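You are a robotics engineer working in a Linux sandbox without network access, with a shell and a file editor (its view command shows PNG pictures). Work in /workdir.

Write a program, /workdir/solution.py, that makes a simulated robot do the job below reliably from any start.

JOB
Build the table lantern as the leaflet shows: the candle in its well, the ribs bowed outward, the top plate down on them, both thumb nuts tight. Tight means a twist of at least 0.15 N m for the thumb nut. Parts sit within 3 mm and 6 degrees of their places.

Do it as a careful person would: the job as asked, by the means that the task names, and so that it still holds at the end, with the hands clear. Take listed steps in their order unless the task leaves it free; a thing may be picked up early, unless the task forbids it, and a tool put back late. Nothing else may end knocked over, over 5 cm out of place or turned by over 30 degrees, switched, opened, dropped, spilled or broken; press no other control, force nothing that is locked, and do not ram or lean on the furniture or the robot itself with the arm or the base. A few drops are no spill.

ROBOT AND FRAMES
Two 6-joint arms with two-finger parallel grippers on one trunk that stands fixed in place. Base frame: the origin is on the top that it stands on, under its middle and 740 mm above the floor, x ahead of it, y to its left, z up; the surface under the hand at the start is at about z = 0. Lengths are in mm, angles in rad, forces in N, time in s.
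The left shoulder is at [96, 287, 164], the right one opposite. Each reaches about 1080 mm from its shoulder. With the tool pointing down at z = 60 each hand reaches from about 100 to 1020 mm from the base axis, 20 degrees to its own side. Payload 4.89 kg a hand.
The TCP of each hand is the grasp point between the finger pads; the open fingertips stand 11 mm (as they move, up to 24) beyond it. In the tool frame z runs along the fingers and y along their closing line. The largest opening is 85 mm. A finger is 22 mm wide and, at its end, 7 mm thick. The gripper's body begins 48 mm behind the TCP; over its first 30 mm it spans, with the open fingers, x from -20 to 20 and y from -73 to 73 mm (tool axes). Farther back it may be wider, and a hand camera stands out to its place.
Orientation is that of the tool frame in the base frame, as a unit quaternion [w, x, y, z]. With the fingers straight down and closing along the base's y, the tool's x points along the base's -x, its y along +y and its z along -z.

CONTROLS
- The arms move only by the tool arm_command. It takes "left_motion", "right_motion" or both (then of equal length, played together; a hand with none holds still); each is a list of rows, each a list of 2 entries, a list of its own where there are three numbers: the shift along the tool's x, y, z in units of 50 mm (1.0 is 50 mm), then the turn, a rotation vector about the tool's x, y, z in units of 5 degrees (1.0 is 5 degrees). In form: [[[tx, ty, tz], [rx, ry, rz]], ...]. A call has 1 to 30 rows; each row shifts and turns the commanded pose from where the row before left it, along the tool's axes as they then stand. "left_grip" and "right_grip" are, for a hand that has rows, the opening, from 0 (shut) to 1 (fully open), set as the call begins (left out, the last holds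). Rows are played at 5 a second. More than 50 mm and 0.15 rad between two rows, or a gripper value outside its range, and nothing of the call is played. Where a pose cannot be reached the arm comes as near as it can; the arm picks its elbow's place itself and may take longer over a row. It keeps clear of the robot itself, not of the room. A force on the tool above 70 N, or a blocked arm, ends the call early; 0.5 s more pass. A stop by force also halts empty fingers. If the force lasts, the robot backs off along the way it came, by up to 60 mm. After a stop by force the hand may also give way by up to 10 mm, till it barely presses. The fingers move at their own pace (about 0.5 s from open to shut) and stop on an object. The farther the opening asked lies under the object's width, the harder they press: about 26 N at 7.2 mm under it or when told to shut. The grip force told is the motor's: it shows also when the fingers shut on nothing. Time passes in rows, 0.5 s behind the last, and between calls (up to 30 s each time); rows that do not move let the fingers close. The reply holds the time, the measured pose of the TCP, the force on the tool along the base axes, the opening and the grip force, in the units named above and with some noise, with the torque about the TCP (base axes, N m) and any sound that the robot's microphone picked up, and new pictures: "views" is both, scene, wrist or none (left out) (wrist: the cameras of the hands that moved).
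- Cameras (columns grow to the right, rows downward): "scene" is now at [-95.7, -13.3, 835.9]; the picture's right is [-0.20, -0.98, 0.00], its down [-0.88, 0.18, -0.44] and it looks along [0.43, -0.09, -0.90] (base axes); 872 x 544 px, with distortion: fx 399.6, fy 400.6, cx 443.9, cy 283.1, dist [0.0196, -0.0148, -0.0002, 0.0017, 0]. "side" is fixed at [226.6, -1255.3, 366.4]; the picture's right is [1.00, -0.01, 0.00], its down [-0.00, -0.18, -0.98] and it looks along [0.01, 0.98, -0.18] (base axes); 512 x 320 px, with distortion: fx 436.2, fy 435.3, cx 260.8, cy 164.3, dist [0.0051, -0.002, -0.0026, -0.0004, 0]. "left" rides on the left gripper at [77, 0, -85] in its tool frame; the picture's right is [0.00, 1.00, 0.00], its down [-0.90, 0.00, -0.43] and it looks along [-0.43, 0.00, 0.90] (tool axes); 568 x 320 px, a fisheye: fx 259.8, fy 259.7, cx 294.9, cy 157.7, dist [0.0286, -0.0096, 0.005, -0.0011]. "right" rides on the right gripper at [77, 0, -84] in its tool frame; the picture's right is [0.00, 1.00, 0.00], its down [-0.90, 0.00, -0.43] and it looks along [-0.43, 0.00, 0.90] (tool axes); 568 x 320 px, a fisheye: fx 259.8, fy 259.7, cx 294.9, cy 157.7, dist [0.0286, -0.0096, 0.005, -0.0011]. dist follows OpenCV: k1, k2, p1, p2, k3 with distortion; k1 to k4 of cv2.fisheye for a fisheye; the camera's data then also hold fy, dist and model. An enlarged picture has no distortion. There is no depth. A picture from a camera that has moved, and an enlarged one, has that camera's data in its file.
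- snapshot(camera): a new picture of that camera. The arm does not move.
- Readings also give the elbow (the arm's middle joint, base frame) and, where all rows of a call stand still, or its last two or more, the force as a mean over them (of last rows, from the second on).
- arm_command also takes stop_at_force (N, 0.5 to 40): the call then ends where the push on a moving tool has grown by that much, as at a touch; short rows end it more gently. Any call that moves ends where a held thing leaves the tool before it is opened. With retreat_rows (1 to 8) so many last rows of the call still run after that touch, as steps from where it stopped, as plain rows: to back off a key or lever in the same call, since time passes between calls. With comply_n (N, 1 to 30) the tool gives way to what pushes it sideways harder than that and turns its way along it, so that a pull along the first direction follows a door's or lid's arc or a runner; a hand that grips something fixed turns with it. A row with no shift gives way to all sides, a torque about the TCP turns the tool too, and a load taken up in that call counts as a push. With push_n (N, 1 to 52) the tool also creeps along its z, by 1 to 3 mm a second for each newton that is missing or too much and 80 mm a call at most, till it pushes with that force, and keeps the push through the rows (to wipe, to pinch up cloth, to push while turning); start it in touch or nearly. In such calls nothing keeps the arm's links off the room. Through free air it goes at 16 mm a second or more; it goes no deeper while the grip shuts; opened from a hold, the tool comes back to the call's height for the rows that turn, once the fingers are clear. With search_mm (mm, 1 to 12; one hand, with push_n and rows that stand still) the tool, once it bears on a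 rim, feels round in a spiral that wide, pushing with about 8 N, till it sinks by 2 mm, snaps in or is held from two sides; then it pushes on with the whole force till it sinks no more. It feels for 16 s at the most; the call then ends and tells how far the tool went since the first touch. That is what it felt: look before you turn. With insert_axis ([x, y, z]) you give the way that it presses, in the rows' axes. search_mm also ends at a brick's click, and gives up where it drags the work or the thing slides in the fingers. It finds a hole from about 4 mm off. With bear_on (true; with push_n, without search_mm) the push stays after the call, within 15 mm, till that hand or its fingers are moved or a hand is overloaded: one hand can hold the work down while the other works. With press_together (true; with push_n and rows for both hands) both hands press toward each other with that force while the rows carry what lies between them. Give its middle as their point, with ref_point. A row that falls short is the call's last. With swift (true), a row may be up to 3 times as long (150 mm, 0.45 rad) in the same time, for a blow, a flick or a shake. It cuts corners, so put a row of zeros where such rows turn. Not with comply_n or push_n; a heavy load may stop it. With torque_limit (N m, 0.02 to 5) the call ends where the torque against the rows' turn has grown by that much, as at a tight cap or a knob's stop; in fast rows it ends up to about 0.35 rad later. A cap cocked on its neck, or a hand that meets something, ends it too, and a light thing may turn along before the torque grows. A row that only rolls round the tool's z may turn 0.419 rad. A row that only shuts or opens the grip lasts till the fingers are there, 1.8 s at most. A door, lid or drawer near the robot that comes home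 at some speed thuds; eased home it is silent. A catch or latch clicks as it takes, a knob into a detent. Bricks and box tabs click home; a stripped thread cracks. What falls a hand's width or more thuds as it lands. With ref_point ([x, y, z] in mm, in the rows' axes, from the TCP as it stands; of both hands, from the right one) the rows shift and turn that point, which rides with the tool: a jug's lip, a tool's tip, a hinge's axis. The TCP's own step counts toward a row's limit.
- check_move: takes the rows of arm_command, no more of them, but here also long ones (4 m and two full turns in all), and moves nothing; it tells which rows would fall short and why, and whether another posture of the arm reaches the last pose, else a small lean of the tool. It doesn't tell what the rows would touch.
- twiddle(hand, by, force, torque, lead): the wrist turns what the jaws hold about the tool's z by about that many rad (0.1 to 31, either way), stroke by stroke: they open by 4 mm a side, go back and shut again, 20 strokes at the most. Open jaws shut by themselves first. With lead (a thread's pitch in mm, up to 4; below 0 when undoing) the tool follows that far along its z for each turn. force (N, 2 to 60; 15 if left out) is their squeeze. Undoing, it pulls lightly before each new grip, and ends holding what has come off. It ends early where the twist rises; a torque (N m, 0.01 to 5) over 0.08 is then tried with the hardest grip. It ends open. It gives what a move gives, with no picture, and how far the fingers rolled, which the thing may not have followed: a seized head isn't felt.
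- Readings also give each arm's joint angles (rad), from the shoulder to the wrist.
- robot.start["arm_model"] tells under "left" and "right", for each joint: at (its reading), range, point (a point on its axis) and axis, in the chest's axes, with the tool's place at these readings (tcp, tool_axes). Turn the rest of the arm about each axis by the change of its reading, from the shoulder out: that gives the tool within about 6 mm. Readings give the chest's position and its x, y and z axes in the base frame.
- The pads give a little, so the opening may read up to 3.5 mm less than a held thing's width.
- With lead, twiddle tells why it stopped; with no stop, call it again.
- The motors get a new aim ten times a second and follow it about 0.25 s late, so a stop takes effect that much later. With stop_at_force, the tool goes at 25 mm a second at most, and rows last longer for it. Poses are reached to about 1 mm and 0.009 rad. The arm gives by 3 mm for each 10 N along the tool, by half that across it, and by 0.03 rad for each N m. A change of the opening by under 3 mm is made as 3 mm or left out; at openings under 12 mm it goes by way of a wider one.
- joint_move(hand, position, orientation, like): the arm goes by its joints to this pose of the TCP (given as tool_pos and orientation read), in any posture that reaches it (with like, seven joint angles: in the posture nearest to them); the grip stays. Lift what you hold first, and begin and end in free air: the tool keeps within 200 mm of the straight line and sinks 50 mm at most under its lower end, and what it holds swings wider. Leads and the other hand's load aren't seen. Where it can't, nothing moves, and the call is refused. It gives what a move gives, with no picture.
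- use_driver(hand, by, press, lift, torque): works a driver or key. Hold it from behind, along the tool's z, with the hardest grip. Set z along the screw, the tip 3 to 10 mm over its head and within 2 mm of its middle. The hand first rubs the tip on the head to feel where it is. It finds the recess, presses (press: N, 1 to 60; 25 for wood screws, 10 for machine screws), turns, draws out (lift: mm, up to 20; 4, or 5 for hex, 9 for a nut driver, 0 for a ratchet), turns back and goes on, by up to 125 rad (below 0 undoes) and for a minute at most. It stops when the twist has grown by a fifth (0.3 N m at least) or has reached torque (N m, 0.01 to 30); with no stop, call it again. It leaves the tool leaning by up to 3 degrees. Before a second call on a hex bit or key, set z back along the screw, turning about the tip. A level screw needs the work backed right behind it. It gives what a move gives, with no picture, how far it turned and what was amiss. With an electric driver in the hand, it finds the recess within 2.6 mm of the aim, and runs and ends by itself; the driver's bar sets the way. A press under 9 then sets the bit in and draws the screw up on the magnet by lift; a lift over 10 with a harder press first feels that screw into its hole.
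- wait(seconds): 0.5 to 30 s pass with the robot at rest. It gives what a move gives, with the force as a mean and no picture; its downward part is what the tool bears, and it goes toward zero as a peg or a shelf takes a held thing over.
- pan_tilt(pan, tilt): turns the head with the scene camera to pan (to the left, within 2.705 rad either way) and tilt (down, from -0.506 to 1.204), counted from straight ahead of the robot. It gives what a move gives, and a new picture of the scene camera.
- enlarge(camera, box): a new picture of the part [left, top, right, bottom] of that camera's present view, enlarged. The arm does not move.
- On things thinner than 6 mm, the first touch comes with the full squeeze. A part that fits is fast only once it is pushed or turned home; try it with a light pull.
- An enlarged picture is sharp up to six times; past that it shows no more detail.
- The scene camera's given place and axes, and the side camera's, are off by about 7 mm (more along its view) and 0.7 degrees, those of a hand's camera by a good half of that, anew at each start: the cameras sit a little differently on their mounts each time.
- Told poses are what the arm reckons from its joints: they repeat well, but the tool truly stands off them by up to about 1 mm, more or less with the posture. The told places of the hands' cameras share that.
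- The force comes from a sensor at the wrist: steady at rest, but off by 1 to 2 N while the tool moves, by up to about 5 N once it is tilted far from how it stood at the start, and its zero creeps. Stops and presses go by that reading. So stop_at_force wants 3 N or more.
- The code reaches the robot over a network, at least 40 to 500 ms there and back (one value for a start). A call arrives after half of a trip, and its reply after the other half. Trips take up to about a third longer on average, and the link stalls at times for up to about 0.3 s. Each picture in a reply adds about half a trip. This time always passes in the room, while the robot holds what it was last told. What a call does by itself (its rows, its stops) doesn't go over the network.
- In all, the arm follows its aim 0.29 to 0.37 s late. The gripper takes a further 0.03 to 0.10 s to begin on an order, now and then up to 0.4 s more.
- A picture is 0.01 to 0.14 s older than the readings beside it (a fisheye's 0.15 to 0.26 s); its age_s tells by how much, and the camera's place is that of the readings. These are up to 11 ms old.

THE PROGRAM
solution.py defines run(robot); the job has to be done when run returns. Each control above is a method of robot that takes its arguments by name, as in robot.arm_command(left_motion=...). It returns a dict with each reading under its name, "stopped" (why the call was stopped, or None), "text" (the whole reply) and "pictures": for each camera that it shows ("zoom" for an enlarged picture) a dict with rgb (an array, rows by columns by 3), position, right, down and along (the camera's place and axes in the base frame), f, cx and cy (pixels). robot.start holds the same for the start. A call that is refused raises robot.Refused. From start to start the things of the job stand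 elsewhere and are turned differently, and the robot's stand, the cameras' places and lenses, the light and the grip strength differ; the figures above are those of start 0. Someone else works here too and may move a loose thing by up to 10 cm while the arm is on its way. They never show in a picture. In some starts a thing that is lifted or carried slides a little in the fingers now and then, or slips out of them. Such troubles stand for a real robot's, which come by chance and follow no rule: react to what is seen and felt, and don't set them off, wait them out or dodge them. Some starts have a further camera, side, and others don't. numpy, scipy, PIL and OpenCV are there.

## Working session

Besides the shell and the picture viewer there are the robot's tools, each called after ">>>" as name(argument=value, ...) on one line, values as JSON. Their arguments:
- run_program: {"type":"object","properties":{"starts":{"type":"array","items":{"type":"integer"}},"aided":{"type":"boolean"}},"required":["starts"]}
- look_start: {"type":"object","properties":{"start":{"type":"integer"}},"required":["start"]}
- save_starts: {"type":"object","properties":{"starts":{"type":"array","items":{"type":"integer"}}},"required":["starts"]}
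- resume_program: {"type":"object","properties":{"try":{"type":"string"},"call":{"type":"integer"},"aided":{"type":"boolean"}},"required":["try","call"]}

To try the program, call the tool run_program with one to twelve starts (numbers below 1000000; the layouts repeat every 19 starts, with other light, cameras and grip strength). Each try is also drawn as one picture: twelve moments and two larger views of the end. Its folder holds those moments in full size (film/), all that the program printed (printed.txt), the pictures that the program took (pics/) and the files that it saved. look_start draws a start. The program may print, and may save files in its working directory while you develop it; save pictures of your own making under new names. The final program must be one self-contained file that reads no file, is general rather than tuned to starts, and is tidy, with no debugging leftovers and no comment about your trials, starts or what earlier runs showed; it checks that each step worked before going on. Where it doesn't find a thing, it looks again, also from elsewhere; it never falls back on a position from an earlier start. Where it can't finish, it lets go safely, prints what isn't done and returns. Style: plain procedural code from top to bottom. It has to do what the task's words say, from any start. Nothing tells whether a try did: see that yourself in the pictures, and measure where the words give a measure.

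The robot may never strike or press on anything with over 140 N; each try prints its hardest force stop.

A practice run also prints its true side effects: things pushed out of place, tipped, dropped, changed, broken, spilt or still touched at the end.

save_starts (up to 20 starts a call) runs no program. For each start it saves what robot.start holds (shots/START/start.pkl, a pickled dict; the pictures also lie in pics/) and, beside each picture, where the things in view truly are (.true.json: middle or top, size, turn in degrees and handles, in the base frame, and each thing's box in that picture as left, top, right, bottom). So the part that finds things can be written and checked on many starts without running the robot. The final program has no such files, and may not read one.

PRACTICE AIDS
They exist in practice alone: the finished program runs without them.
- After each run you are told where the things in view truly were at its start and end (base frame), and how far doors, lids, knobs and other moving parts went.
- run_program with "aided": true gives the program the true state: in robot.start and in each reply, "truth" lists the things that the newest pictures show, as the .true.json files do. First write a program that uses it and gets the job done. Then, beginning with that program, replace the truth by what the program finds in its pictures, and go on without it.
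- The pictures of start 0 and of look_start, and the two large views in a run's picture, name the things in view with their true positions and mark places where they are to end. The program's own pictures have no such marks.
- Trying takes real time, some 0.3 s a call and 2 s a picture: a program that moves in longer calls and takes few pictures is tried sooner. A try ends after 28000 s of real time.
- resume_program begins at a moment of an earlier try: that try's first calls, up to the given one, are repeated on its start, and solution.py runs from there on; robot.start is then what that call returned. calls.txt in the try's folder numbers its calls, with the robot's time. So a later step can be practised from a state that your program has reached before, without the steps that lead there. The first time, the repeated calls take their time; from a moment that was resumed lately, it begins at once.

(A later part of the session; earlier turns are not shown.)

View /workdir/tmp/m0.png

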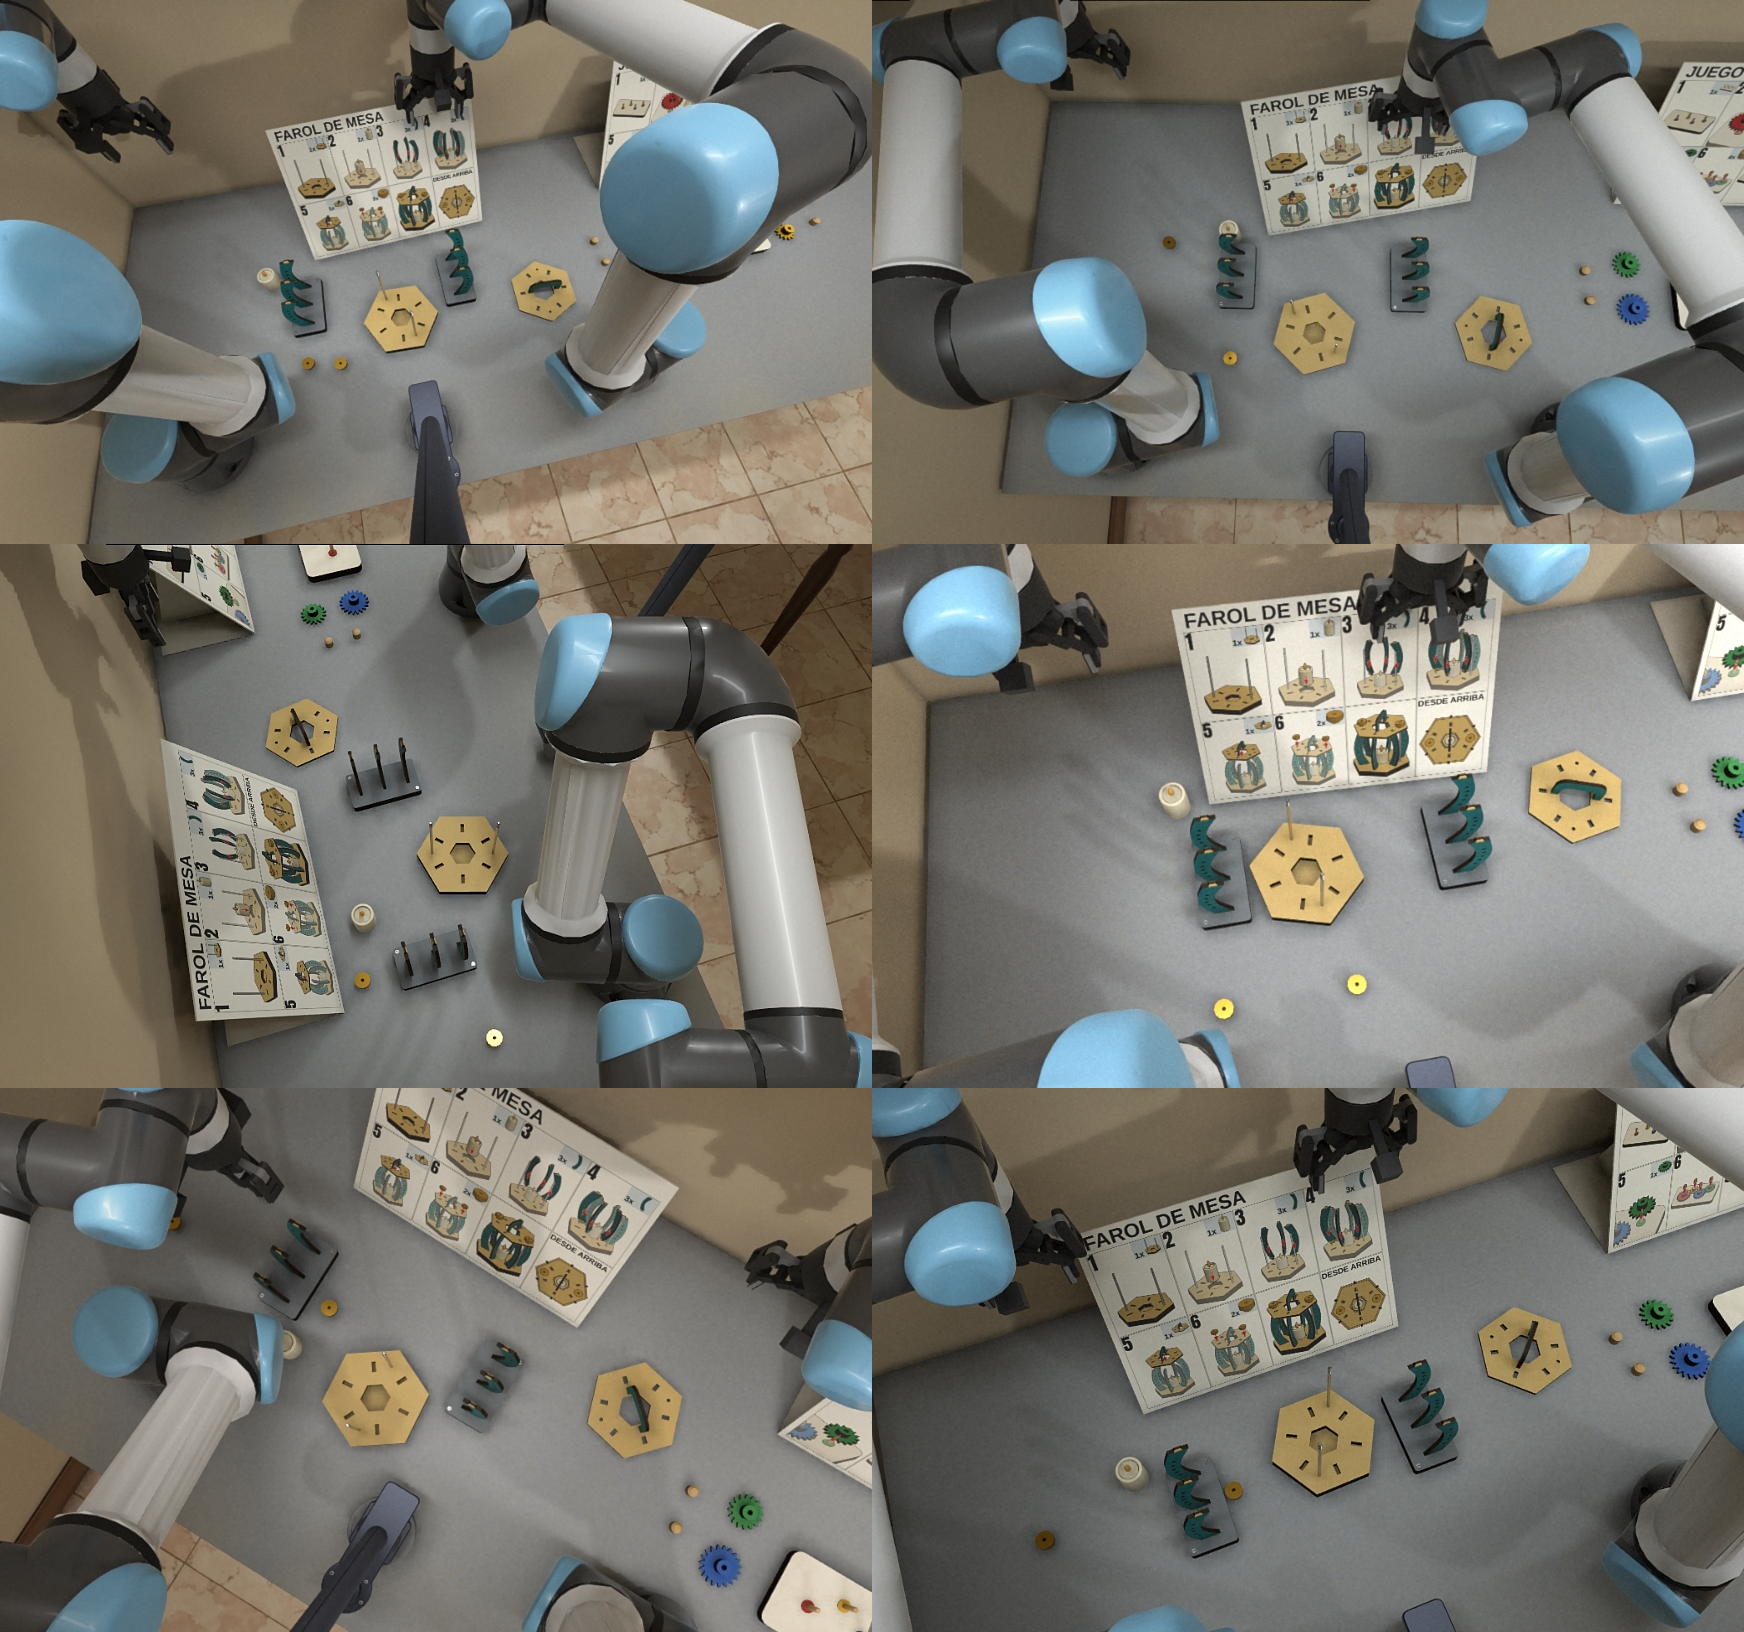

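View /workdir/tmp/m6.png

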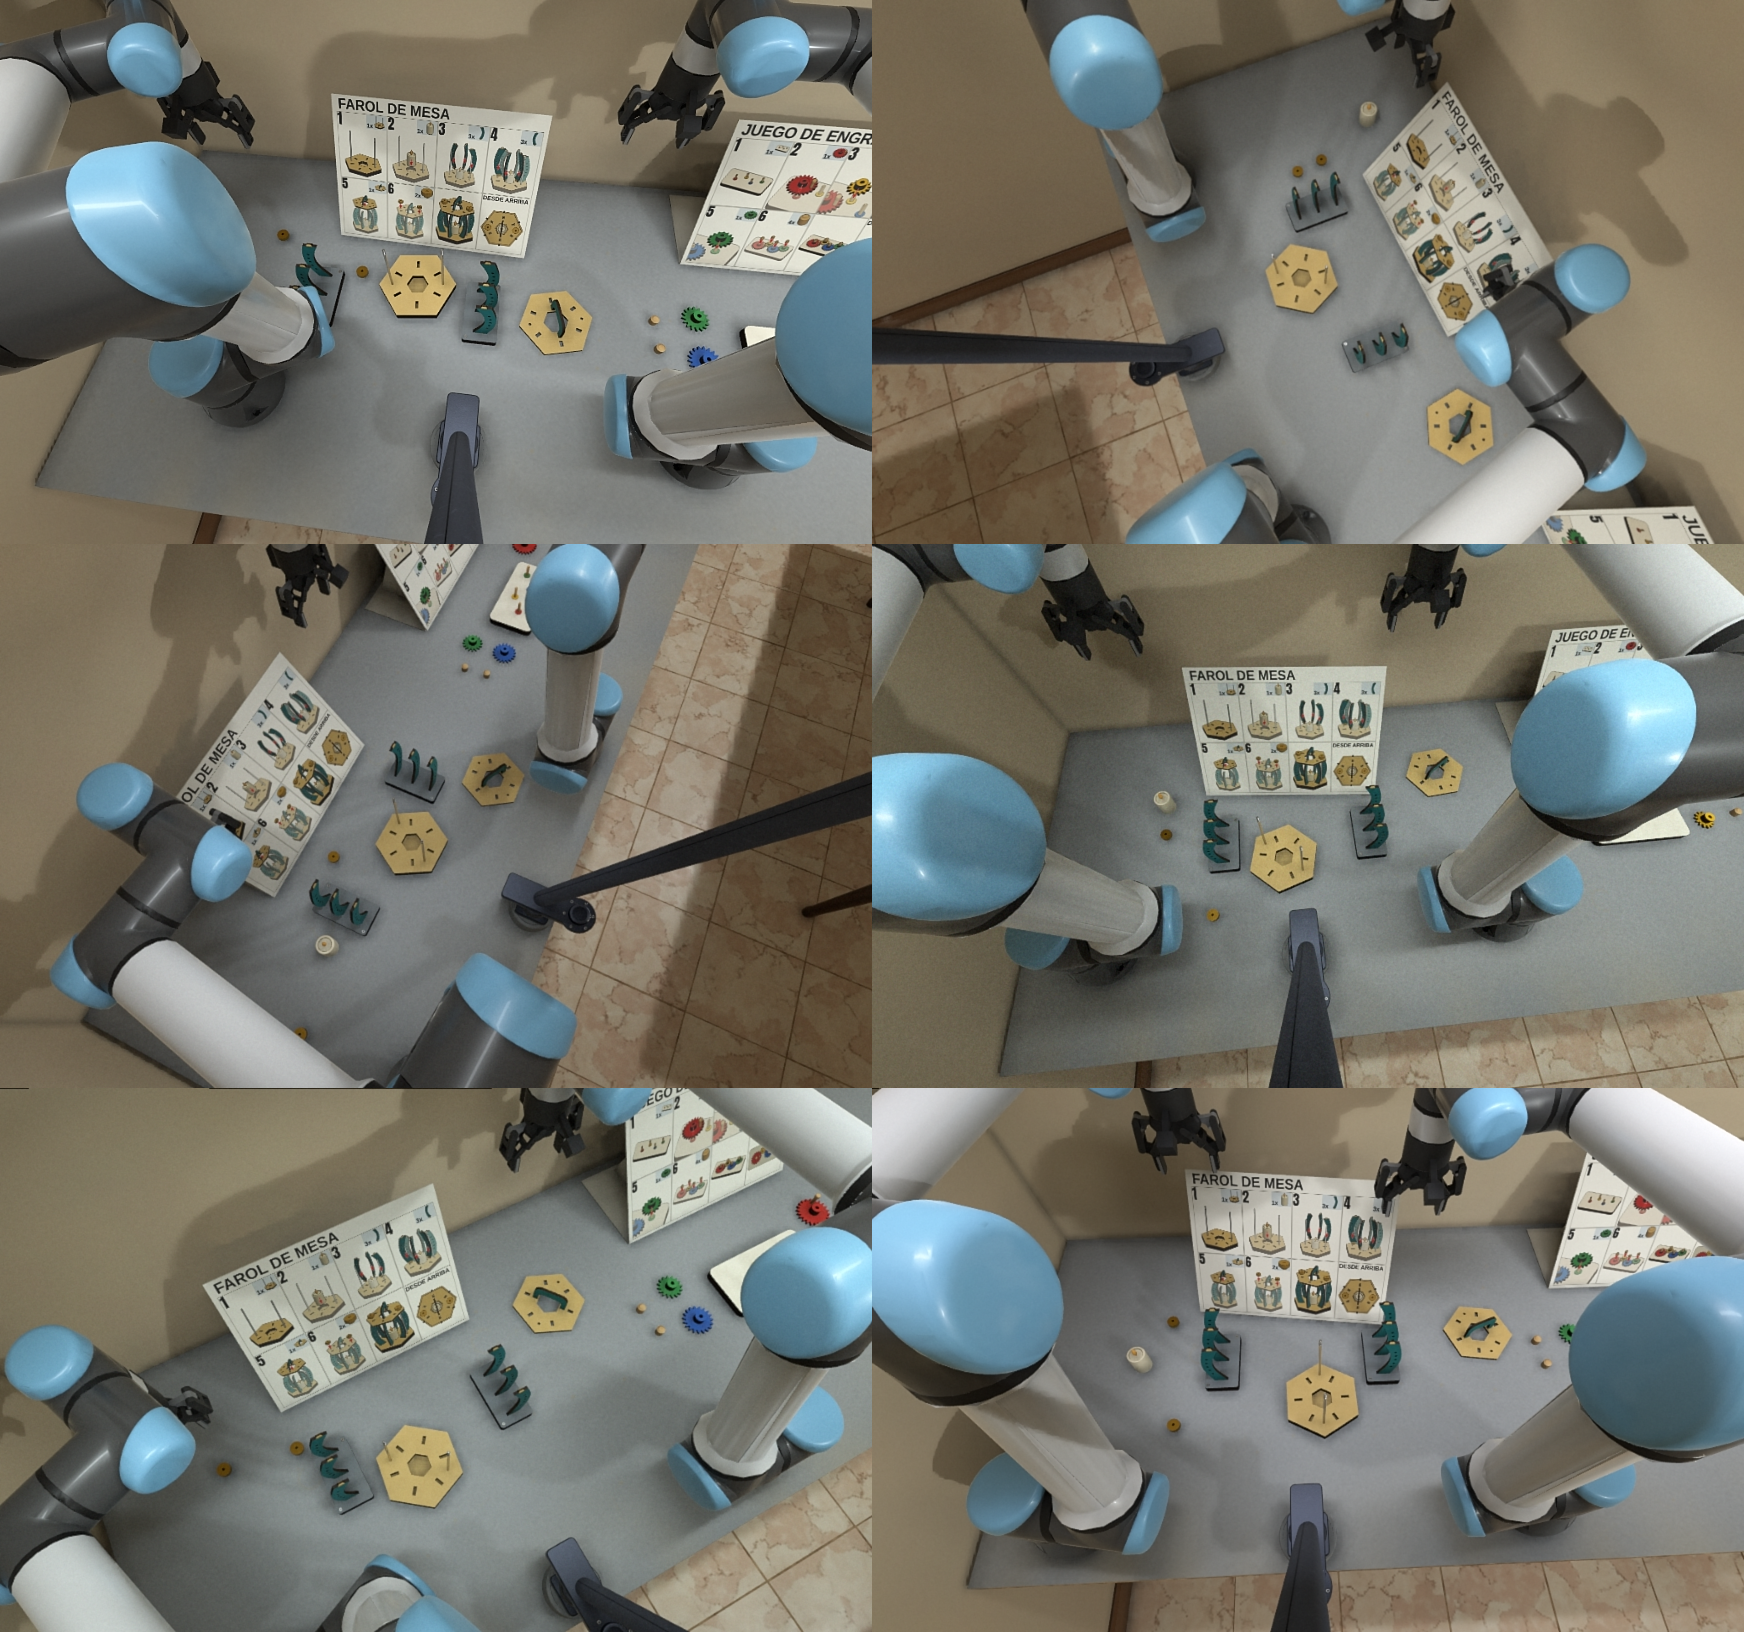

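View /workdir/tmp/m12.png

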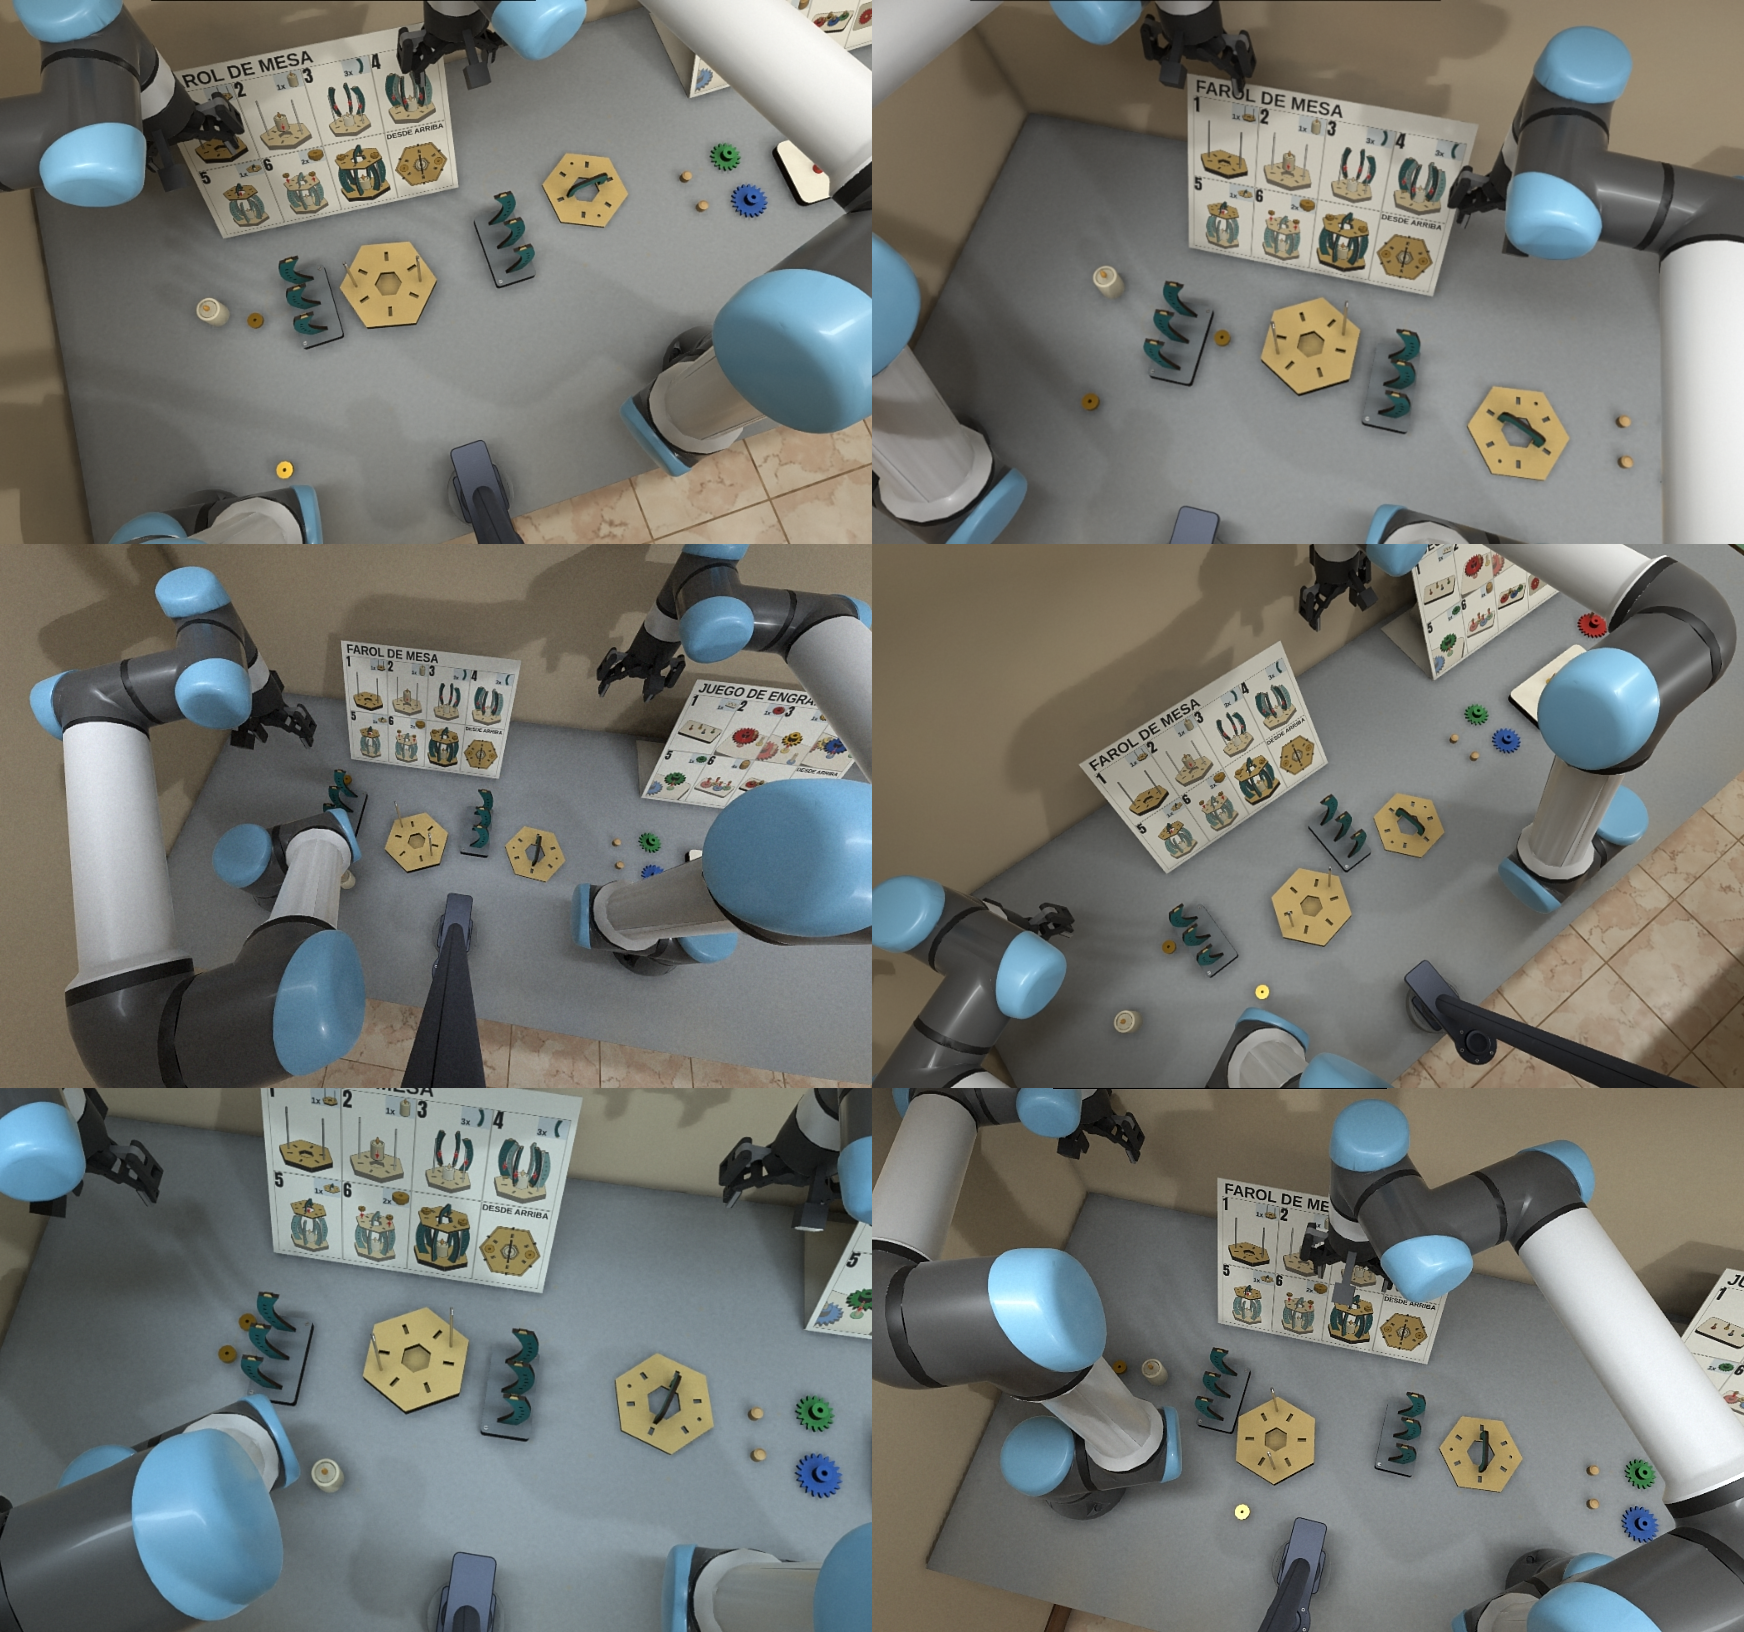

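```bash
cd /workdir; cat > solution.py <<'EOF'
import numpy as np, cv2
def run(robot):
    print(robot.start.get('truth'))
    r=robot.arm_command(right_motion=[[[0,-1,-0.4],[0,0,0]]]*4, left_motion=[[[0,0,0],[0,0,0]]]*4)
    print(r['text'])
    for box in ([260,90,490,270],[265,120,385,200],[380,100,490,190],[290,185,400,260],[385,160,490,250],[350,260,450,360],[250,250,340,345],[425,220,490,310],[500,255,585,330],[295,350,355,378]):
        r=robot.enlarge(camera='scene',box=box)
        print({k:(v if k!='rgb' else v.shape) for k,v in r['pictures']['zoom'].items()})
    print(r['text'])
    for box in ([215,130,330,270],[225,140,290,215],[260,140,320,230],[220,210,305,265]):
        r=robot.enlarge(camera='side',box=box)
EOF
```

```text
(no output)
```

>>> run_program(starts=[0], aided=true)

```text
start 0: the program crashed; ended at 0 s after 1 calls; force stops 0; side effects: none; picture: runs/002_start0/film.png
truly, at the start (base frame, mm): lantern base middle [242.0, 20.0, 78.0], turned -153.0 degrees; electric candle middle [393.0, 296.0, 35.0], turned 33.0 degrees; lantern rib middle [270.0, 226.0, 75.0], turned 90.0 degrees; lantern rib middle [315.0, 226.0, 75.0], turned 90.0 degrees; lantern rib middle [360.0, 226.0, 75.0], turned 90.0 degrees; lantern rib middle [270.0, -127.0, 75.0], turned -90.0 degrees; lantern rib middle [315.0, -127.0, 75.0], turned -90.0 degrees; lantern rib middle [360.0, -127.0, 75.0], turned -90.0 degrees; top plate middle [242.0, -310.0, 24.0], turned 177.0 degrees; thumb nut middle [170.0, 161.0, 8.0], turned -126.0 degrees; thumb nut middle [184.0, 228.0, 8.0], turned -90.0 degrees; leaflet middle [543.0, -7.0, 133.0], turned -87.0 degrees
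truly, at the end (base frame, mm): lantern base middle [242.0, 20.0, 78.0], turned -153.0 degrees; electric candle middle [393.0, 296.0, 35.0], turned 33.0 degrees; lantern rib middle [270.0, 226.0, 75.0], turned 90.0 degrees; lantern rib middle [315.0, 226.0, 75.0], turned 90.0 degrees; lantern rib middle [360.0, 226.0, 75.0], turned 90.0 degrees; lantern rib middle [270.0, -127.0, 75.0], turned -90.0 degrees; lantern rib middle [315.0, -127.0, 75.0], turned -90.0 degrees; lantern rib middle [360.0, -127.0, 75.0], turned -90.0 degrees; top plate middle [242.0, -310.0, 24.0], turned 177.0 degrees; thumb nut middle [170.0, 161.0, 8.0], turned -126.0 degrees; thumb nut middle [184.0, 228.0, 8.0], turned -90.0 degrees; leaflet middle [543.0, -7.0, 133.0], turned -87.0 degrees
[{'name': 'lantern base', 'centre': [242.0, 20.0, 78.0], 'size': [164.0, 142.0, 156.0], 'yaw': -153.0, 'tilt': 0, 'foot_top_z': [0.0, 156.0]}, {'name': 'electric candle', 'centre': [393.0, 296.0, 35.0], 'size': [38.0, 38.0, 69.0], 'yaw': 33.0, 'tilt': 0, 'foot_top_z': [0.0, 69.0]}, {'name': 'lantern rib', 'centre': [270.0, 226.0, 75.0], 'size': [41.0, 6.0, 137.0], 'yaw': 90.0, 'tilt': 0, 'foot_top_z': [7.0, 144.0]}, {'name': 'lantern rib', 'centre': [315.0, 226.0, 75.0], 'size': [41.0, 6.0, 137.0], 'yaw': 90.0, 'tilt': 0, 'foot_top_z': [7.0, 144.0]}, {'name': 'lantern rib', 'centre': [360.0, 226.0, 75.0], 'size': [41.0, 6.0, 137.0], 'yaw': 90.0, 'tilt': 0, 'foot_top_z': [7.0, 144.0]}, {'name': 'lantern rib', 'centre': [270.0, -127.0, 75.0], 'size': [41.0, 6.0, 137.0], 'yaw': -90.0, 'tilt': 0, 'foot_top_z': [7.0, 144.0]}, {'name': 'lantern rib', 'centre': [315.0, -127.0, 75.0], 'size': [41.0, 6.0, 137.0], 'yaw': -90.0, 'tilt': 0, 'foot_top_z': [7.0, 144.0]}, {'name': 'lantern rib', 'centre': [360.0, -127.0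, 75.0], 'size': [41.0, 6.0, 137.0], 'yaw': -90.0, 'tilt': 0, 'foot_top_z': [7.0, 144.0]}, {'name': 'top plate', 'centre': [242.0, -310.0, 24.0], 'size': [152.0, 132.0, 48.0], 'yaw': 177.0, 'tilt': 0, 'foot_top_z': [0.0, 48.0]}, {'name': 'thumb nut', 'centre': [170.0, 161.0, 8.0], 'size': [26.0, 26.0, 15.0], 'yaw': -126.0, 'tilt': 0, 'foot_top_z': [0.0, 15.0]}, {'name': 'thumb nut', 'centre': [184.0, 228.0, 8.0], 'size': [26.0, 26.0, 15.0], 'yaw': -90.0, 'tilt': 0, 'foot_top_z': [0.0, 15.0]}, {'name': 'leaflet', 'centre': [543.0, -7.0, 133.0], 'size': [420.0, 193.0, 265.0], 'yaw': -87.0, 'tilt': 0, 'foot_top_z': [0.0, 265.0]}]
Traceback (most recent call last):
  File "solution.py", line 4, in run
    r=robot.arm_command(right_motion=[[[0,-1,-0.4],[0,0,0]]]*4, left_motion=[[[0,0,0],[0,0,0]]]*4)
Refused: row 1 steps farther than a row can; nothing moved
```

```bash
cd /workdir; sed -i 's/\[0,-1,-0.4\]/[0,-0.9,-0.3]/; s/    print(robot.start.get(.truth.))//' solution.py; cat solution.py | head -5
```

```text
import numpy as np, cv2
def run(robot):

    r=robot.arm_command(right_motion=[[[0,-0.9,-0.3],[0,0,0]]]*4, left_motion=[[[0,0,0],[0,0,0]]]*4)
    print(r['text'])
```

>>> run_program(starts=[0], aided=true)

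```text
start 0: the program ran to its end; ended at 10 s after 15 calls; force stops 0; side effects: none; picture: runs/003_start0/film.png
truly, at the start (base frame, mm): lantern base middle [242.0, 20.0, 78.0], turned -153.0 degrees; electric candle middle [393.0, 296.0, 35.0], turned 33.0 degrees; lantern rib middle [270.0, 226.0, 75.0], turned 90.0 degrees; lantern rib middle [315.0, 226.0, 75.0], turned 90.0 degrees; lantern rib middle [360.0, 226.0, 75.0], turned 90.0 degrees; lantern rib middle [270.0, -127.0, 75.0], turned -90.0 degrees; lantern rib middle [315.0, -127.0, 75.0], turned -90.0 degrees; lantern rib middle [360.0, -127.0, 75.0], turned -90.0 degrees; top plate middle [242.0, -310.0, 24.0], turned 177.0 degrees; thumb nut middle [170.0, 161.0, 8.0], turned -126.0 degrees; thumb nut middle [184.0, 228.0, 8.0], turned -90.0 degrees; leaflet middle [543.0, -7.0, 133.0], turned -87.0 degrees
truly, at the end (base frame, mm): lantern base middle [242.0, 20.0, 78.0], turned -153.0 degrees; electric candle middle [393.0, 296.0, 35.0], turned 33.0 degrees; lantern rib middle [270.0, 226.0, 75.0], turned 90.0 degrees; lantern rib middle [315.0, 226.0, 75.0], turned 90.0 degrees; lantern rib middle [360.0, 226.0, 75.0], turned 90.0 degrees; lantern rib middle [270.0, -127.0, 75.0], turned -90.0 degrees; lantern rib middle [315.0, -127.0, 75.0], turned -90.0 degrees; lantern rib middle [360.0, -127.0, 75.0], turned -90.0 degrees; top plate middle [242.0, -310.0, 24.0], turned 177.0 degrees; thumb nut middle [170.0, 161.0, 8.0], turned -126.0 degrees; thumb nut middle [184.0, 228.0, 8.0], turned -90.0 degrees; leaflet middle [543.0, -7.0, 133.0], turned -87.0 degrees; axle cap middle [340.0, -470.0, 9.0], turned -90.0 degrees
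 array([-0.8791,  0.1824, -0.4404]), 'along': array([ 0.4312, -0.0895, -0.8978]), 'f': 1217.3, 'cx': 645.5, 'cy': 584.5, 'age_s': 0.047, 'rgb': (545, 872, 3)}
{'position': array([-95.7, -13.3, 835.9]), 'right': array([-0.2031, -0.9792,  0.    ]), 'down': array([-0.8791,  0.1824, -0.4404]), 'along': array([ 0.4312, -0.0894, -0.8978]), 'f': 2737.9, 'cx': 1249.6, 'cy': 1111.3, 'age_s': 0.039, 'rgb': (545, 872, 3)}
{'position': array([-95.7, -13.3, 835.9]), 'right': array([-0.2031, -0.9792,  0.    ]), 'down': array([-0.8791,  0.1824, -0.4404]), 'along': array([ 0.4312, -0.0894, -0.8978]), 'f': 2438.0, 'cx': 490.5, 'cy': 1110.5, 'age_s': 0.037, 'rgb': (545, 872, 3)}
{'position': array([-95.7, -13.3, 835.9]), 'right': array([-0.2031, -0.9792,  0.    ]), 'down': array([-0.8791,  0.1824, -0.4404]), 'along': array([ 0.4312, -0.0894, -0.8978]), 'f': 2914.0, 'cx': 1156.5, 'cy': 712.8, 'age_s': 0.052, 'rgb': (545, 872, 3)}
{'position': array([-95.7, -13.3, 835.9]), 'right': array([-0.2031, -0.9792,  0.    ]), 'down': array([-0.8791,  0.1824, -0.4404]), 'along': array([ 0.4312, -0.0894, -0.8978]), 'f': 2431.1, 'cx': 474.9, 'cy': 745.6, 'age_s': 0.033, 'rgb': (545, 872, 3)}
{'position': array([-95.7, -13.3, 835.9]), 'right': array([-0.2031, -0.9792,  0.    ]), 'down': array([-0.8791,  0.1824, -0.4404]), 'along': array([ 0.4312, -0.0894, -0.8978]), 'f': 2184.2, 'cx': 675.9, 'cy': 125.8, 'age_s': 0.044, 'rgb': (545, 872, 3)}
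{'position': array([-95.7, -13.3, 835.9]), 'right': array([-0.2031, -0.9792,  0.    ]), 'down': array([-0.8791,  0.1824, -0.4404]), 'along': array([ 0.4312, -0.0894, -0.8978]), 'f': 2299.0, 'cx': 1292.0, 'cy': 189.7, 'age_s': 0.042, 'rgb': (545, 872, 3)}
{'position': array([-95.7, -13.3, 835.9]), 'right': array([-0.2031, -0.9792,  0.    ]), 'down': array([-0.8791,  0.1824, -0.4404]), 'along': array([ 0.4312, -0.0894, -0.8978]), 'f': 2426.5, 'cx': 353.4, 'cy': 382.0, 'age_s': 0.044, 'rgb': (545, 872, 3)}
{'position': array([-95.7, -13.3, 835.9]), 'right': array([-0.2031, -0.9792,  0.    ]), 'down': array([-0.8791,  0.1824, -0.4404]), 'along': array([ 0.4312, -0.0894, -0.8978]), 'f': 2914.0, 'cx': -280.7, 'cy': 204.1, 'age_s': 0.035, 'rgb': (545, 872, 3)}
{'position': array([-95.7, -13.3, 835.9]), 'right': array([-0.2031, -0.9792,  0.    ]), 'down': array([-0.8791,  0.1824, -0.4404]), 'along': array([ 0.4312, -0.0894, -0.8978]), 'f': 5818.2, 'cx': 2166.4, 'cy': -901.1, 'age_s': 0.026, 'rgb': (545, 872, 3)}
14.56 times; it has an f, cx and cy of its own
```

```bash
cd /workdir; ls runs/003_start0 runs/003_start0/pics runs/003_start0/film; cat runs/003_start0/calls.txt; head -30 runs/003_start0/printed.txt; python3 -c "
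import cv2, numpy as np, glob
f=sorted(glob.glob('runs/003_start0/pics/*zoom*.png'))
print(f)
ims=[cv2.resize(cv2.imread(x),(872,545)) for x in f]
cv2.imwrite('tmp/a.png',np.vstack([np.hstack(ims[1:3]),np.hstack(ims[3:5])]))
cv2.imwrite('tmp/b.png',np.vstack([np.hstack(ims[5:7]),np.hstack(ims[7:9]),np.hstack(ims[9:11])]))
cv2.imwrite('tmp/c.png',np.vstack([np.hstack(ims[10:12]),np.hstack(ims[12:14])]))
"
```

```text
runs/003_start0:
calls.txt
film
film.png
pics
printed.txt
solution.py

runs/003_start0/film:
00_0s.png
01_0s.png
02_5s.png
03_5s.png
04_5s.png
05_5s.png
06_10s.png
07_10s.png
08_10s.png
09_10s.png
10_10s.png
11_10s.png

runs/003_start0/pics:
000_left.json
000_left.png
000_right.json
000_right.png
000_scene.json
000_scene.png
000_side.json
000_side.png
002_zoom.json
002_zoom.png
003_zoom.json
003_zoom.png
004_zoom.json
004_zoom.png
005_zoom.json
005_zoom.png
006_zoom.json
006_zoom.png
007_zoom.json
007_zoom.png
009_zoom.json
009_zoom.png
010_zoom.json
010_zoom.png
011_zoom.json
011_zoom.png
012_zoom.json
012_zoom.png
013_zoom.json
013_zoom.png
014_zoom.json
014_zoom.png
015_zoom.json
015_zoom.png
016_zoom.json
016_zoom.png
1 1.7 s arm_command
2 2.1 s enlarge
3 2.7 s enlarge
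4 3.3 s enlarge
5 3.8 s enlarge
6 4.4 s enlarge
7 5.1 s enlarge
8 5.7 s enlarge
9 6.2 s enlarge
10 6.9 s enlarge
11 7.6 s enlarge
12 8.4 s enlarge
13 8.9 s enlarge
14 9.6 s enlarge
15 10.1 s enlarge
clock: 1.7
left_tool_pos: [539.6, 410.1, 302.4]
left_orientation: [0.0, 0.0, 1.0, 0.0]
left_ft_force: [-0.1, -0.1, 0.2]
left_wrist_torque: [0.02, 0.0, 0.0]
left_width: 85.2
left_gripper_force: 0.0
left_joint angles: [-0.262, -0.068, 0.0, 1.749, 1.681, 1.571, -0.262]
left_elbow: [34.0, 405.9, 588.0]
right_tool_pos: [546.2, -306.0, 331.3]
right_orientation: [0.0, 0.0, 1.0, 0.002]
right_ft_force: [-0.5, 0.1, -0.1]
right_wrist_torque: [-0.02, -0.05, 0.0]
right_width: 85.2
right_gripper_force: 0.0
right_joint angles: [-0.044, -0.026, 0.0, 1.637, 1.611, 1.567, -0.042]
right_elbow: [49.2, -412.9, 589.1]
left joints allow a turn about the tool's z of: [2.793, -3.316]
right joints allow a turn about the tool's z of: [2.967, -2.967]
chest position: [0.1, -0.1, 164.1]
chest axes: [[1.0, -0.0001, 0.0], [0.0001, 1.0, 0.0], [0.0, 0.0, 1.0]]
head pan, tilt: [-0.204, 1.115]
{'position': array([-95.7, -13.3, 835.9]), 'right': array([-0.2031, -0.9791,  0.    ]), 'down': array([-0.8791,  0.1824, -0.4404]), 'along': array([ 0.4312, -0.0895, -0.8978]), 'f': 1217.3, 'cx': 645.5, 'cy': 584.5, 'age_s': 0.047, 'rgb': (545, 872, 3)}
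{'position': array([-95.7, -13.3, 835.9]), 'right': array([-0.2031, -0.9792,  0.    ]), 'down': array([-0.8791,  0.1824, -0.4404]), 'along': array([ 0.4312, -0.0894, -0.8978]), 'f': 2737.9, 'cx': 1249.6, 'cy': 1111.3, 'age_s': 0.039, 'rgb': (545, 872, 3)}
{'position': array([-95.7, -13.3, 835.9]), 'right': array([-0.2031, -0.9792,  0.    ]), 'down': array([-0.8791,  0.1824, -0.4404]), 'along': array([ 0.4312, -0.0894, -0.8978]), 'f': 2438.0, 'cx': 490.5, 'cy': 1110.5, 'age_s': 0.037, 'rgb': (545, 872, 3)}
{'position': array([-95.7, -13.3, 835.9]), 'right': array([-0.2031, -0.9792,  0.    ]), 'down': array([-0.8791,  0.1824, -0.4404]), 'along': array([ 0.4312, -0.0894, -0.8978]), 'f': 2914.0, 'cx': 1156.5, 'cy': 712.8, 'age_s': 0.052, 'rgb': (545, 872, 3)}
{'position': array([-95.7, -13.3, 835.9]), 'right': array([-0.2031, -0.9792,  0.    ]), 'down': array([-0.8791,  0.1824, -0.4404]), 'along': array([ 0.4312, -0.0894, -0.8978]), 'f': 2431.1, 'cx': 474.9, 'cy': 745.6, 'age_s': 0.033, 'rgb': (545, 872, 3)}
{'position': array([-95.7, -13.3, 835.9]), 'right': array([-0.2031, -0.9792,  0.    ]), 'down': array([-0.8791,  0.1824, -0.4404]), 'along': array([ 0.4312, -0.0894, -0.8978]), 'f': 2184.2, 'cx': 675.9, 'cy': 125.8, 'age_s': 0.044, 'rgb': (545, 872, 3)}
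{'position': array([-95.7, -13.3, 835.9]), 'right': array([-0.2031, -0.9792,  0.    ]), 'down': array([-0.8791,  0.1824, -0.4404]), 'along': array([ 0.4312, -0.0894, -0.8978]), 'f': 2299.0, 'cx': 1292.0, 'cy': 189.7, 'age_s': 0.042, 'rgb': (545, 872, 3)}
{'position': array([-95.7, -13.3, 835.9]), 'right': array([-0.2031, -0.9792,  0.    ]), 'down': array([-0.8791,  0.1824, -0.4404]), 'along': array([ 0.4312, -0.0894, -0.8978]), 'f': 2426.5, 'cx': 353.4, 'cy': 382.0, 'age_s': 0.044, 'rgb': (545, 872, 3)}
['runs/003_start0/pics/002_zoom.png', 'runs/003_start0/pics/003_zoom.png', 'runs/003_start0/pics/004_zoom.png', 'runs/003_start0/pics/005_zoom.png', 'runs/003_start0/pics/006_zoom.png', 'runs/003_start0/pics/007_zoom.png', 'runs/003_start0/pics/009_zoom.png', 'runs/003_start0/pics/010_zoom.png', 'runs/003_start0/pics/011_zoom.png', 'runs/003_start0/pics/012_zoom.png', 'runs/003_start0/pics/013_zoom.png', 'runs/003_start0/pics/014_zoom.png', 'runs/003_start0/pics/015_zoom.png', 'runs/003_start0/pics/016_zoom.png']
```

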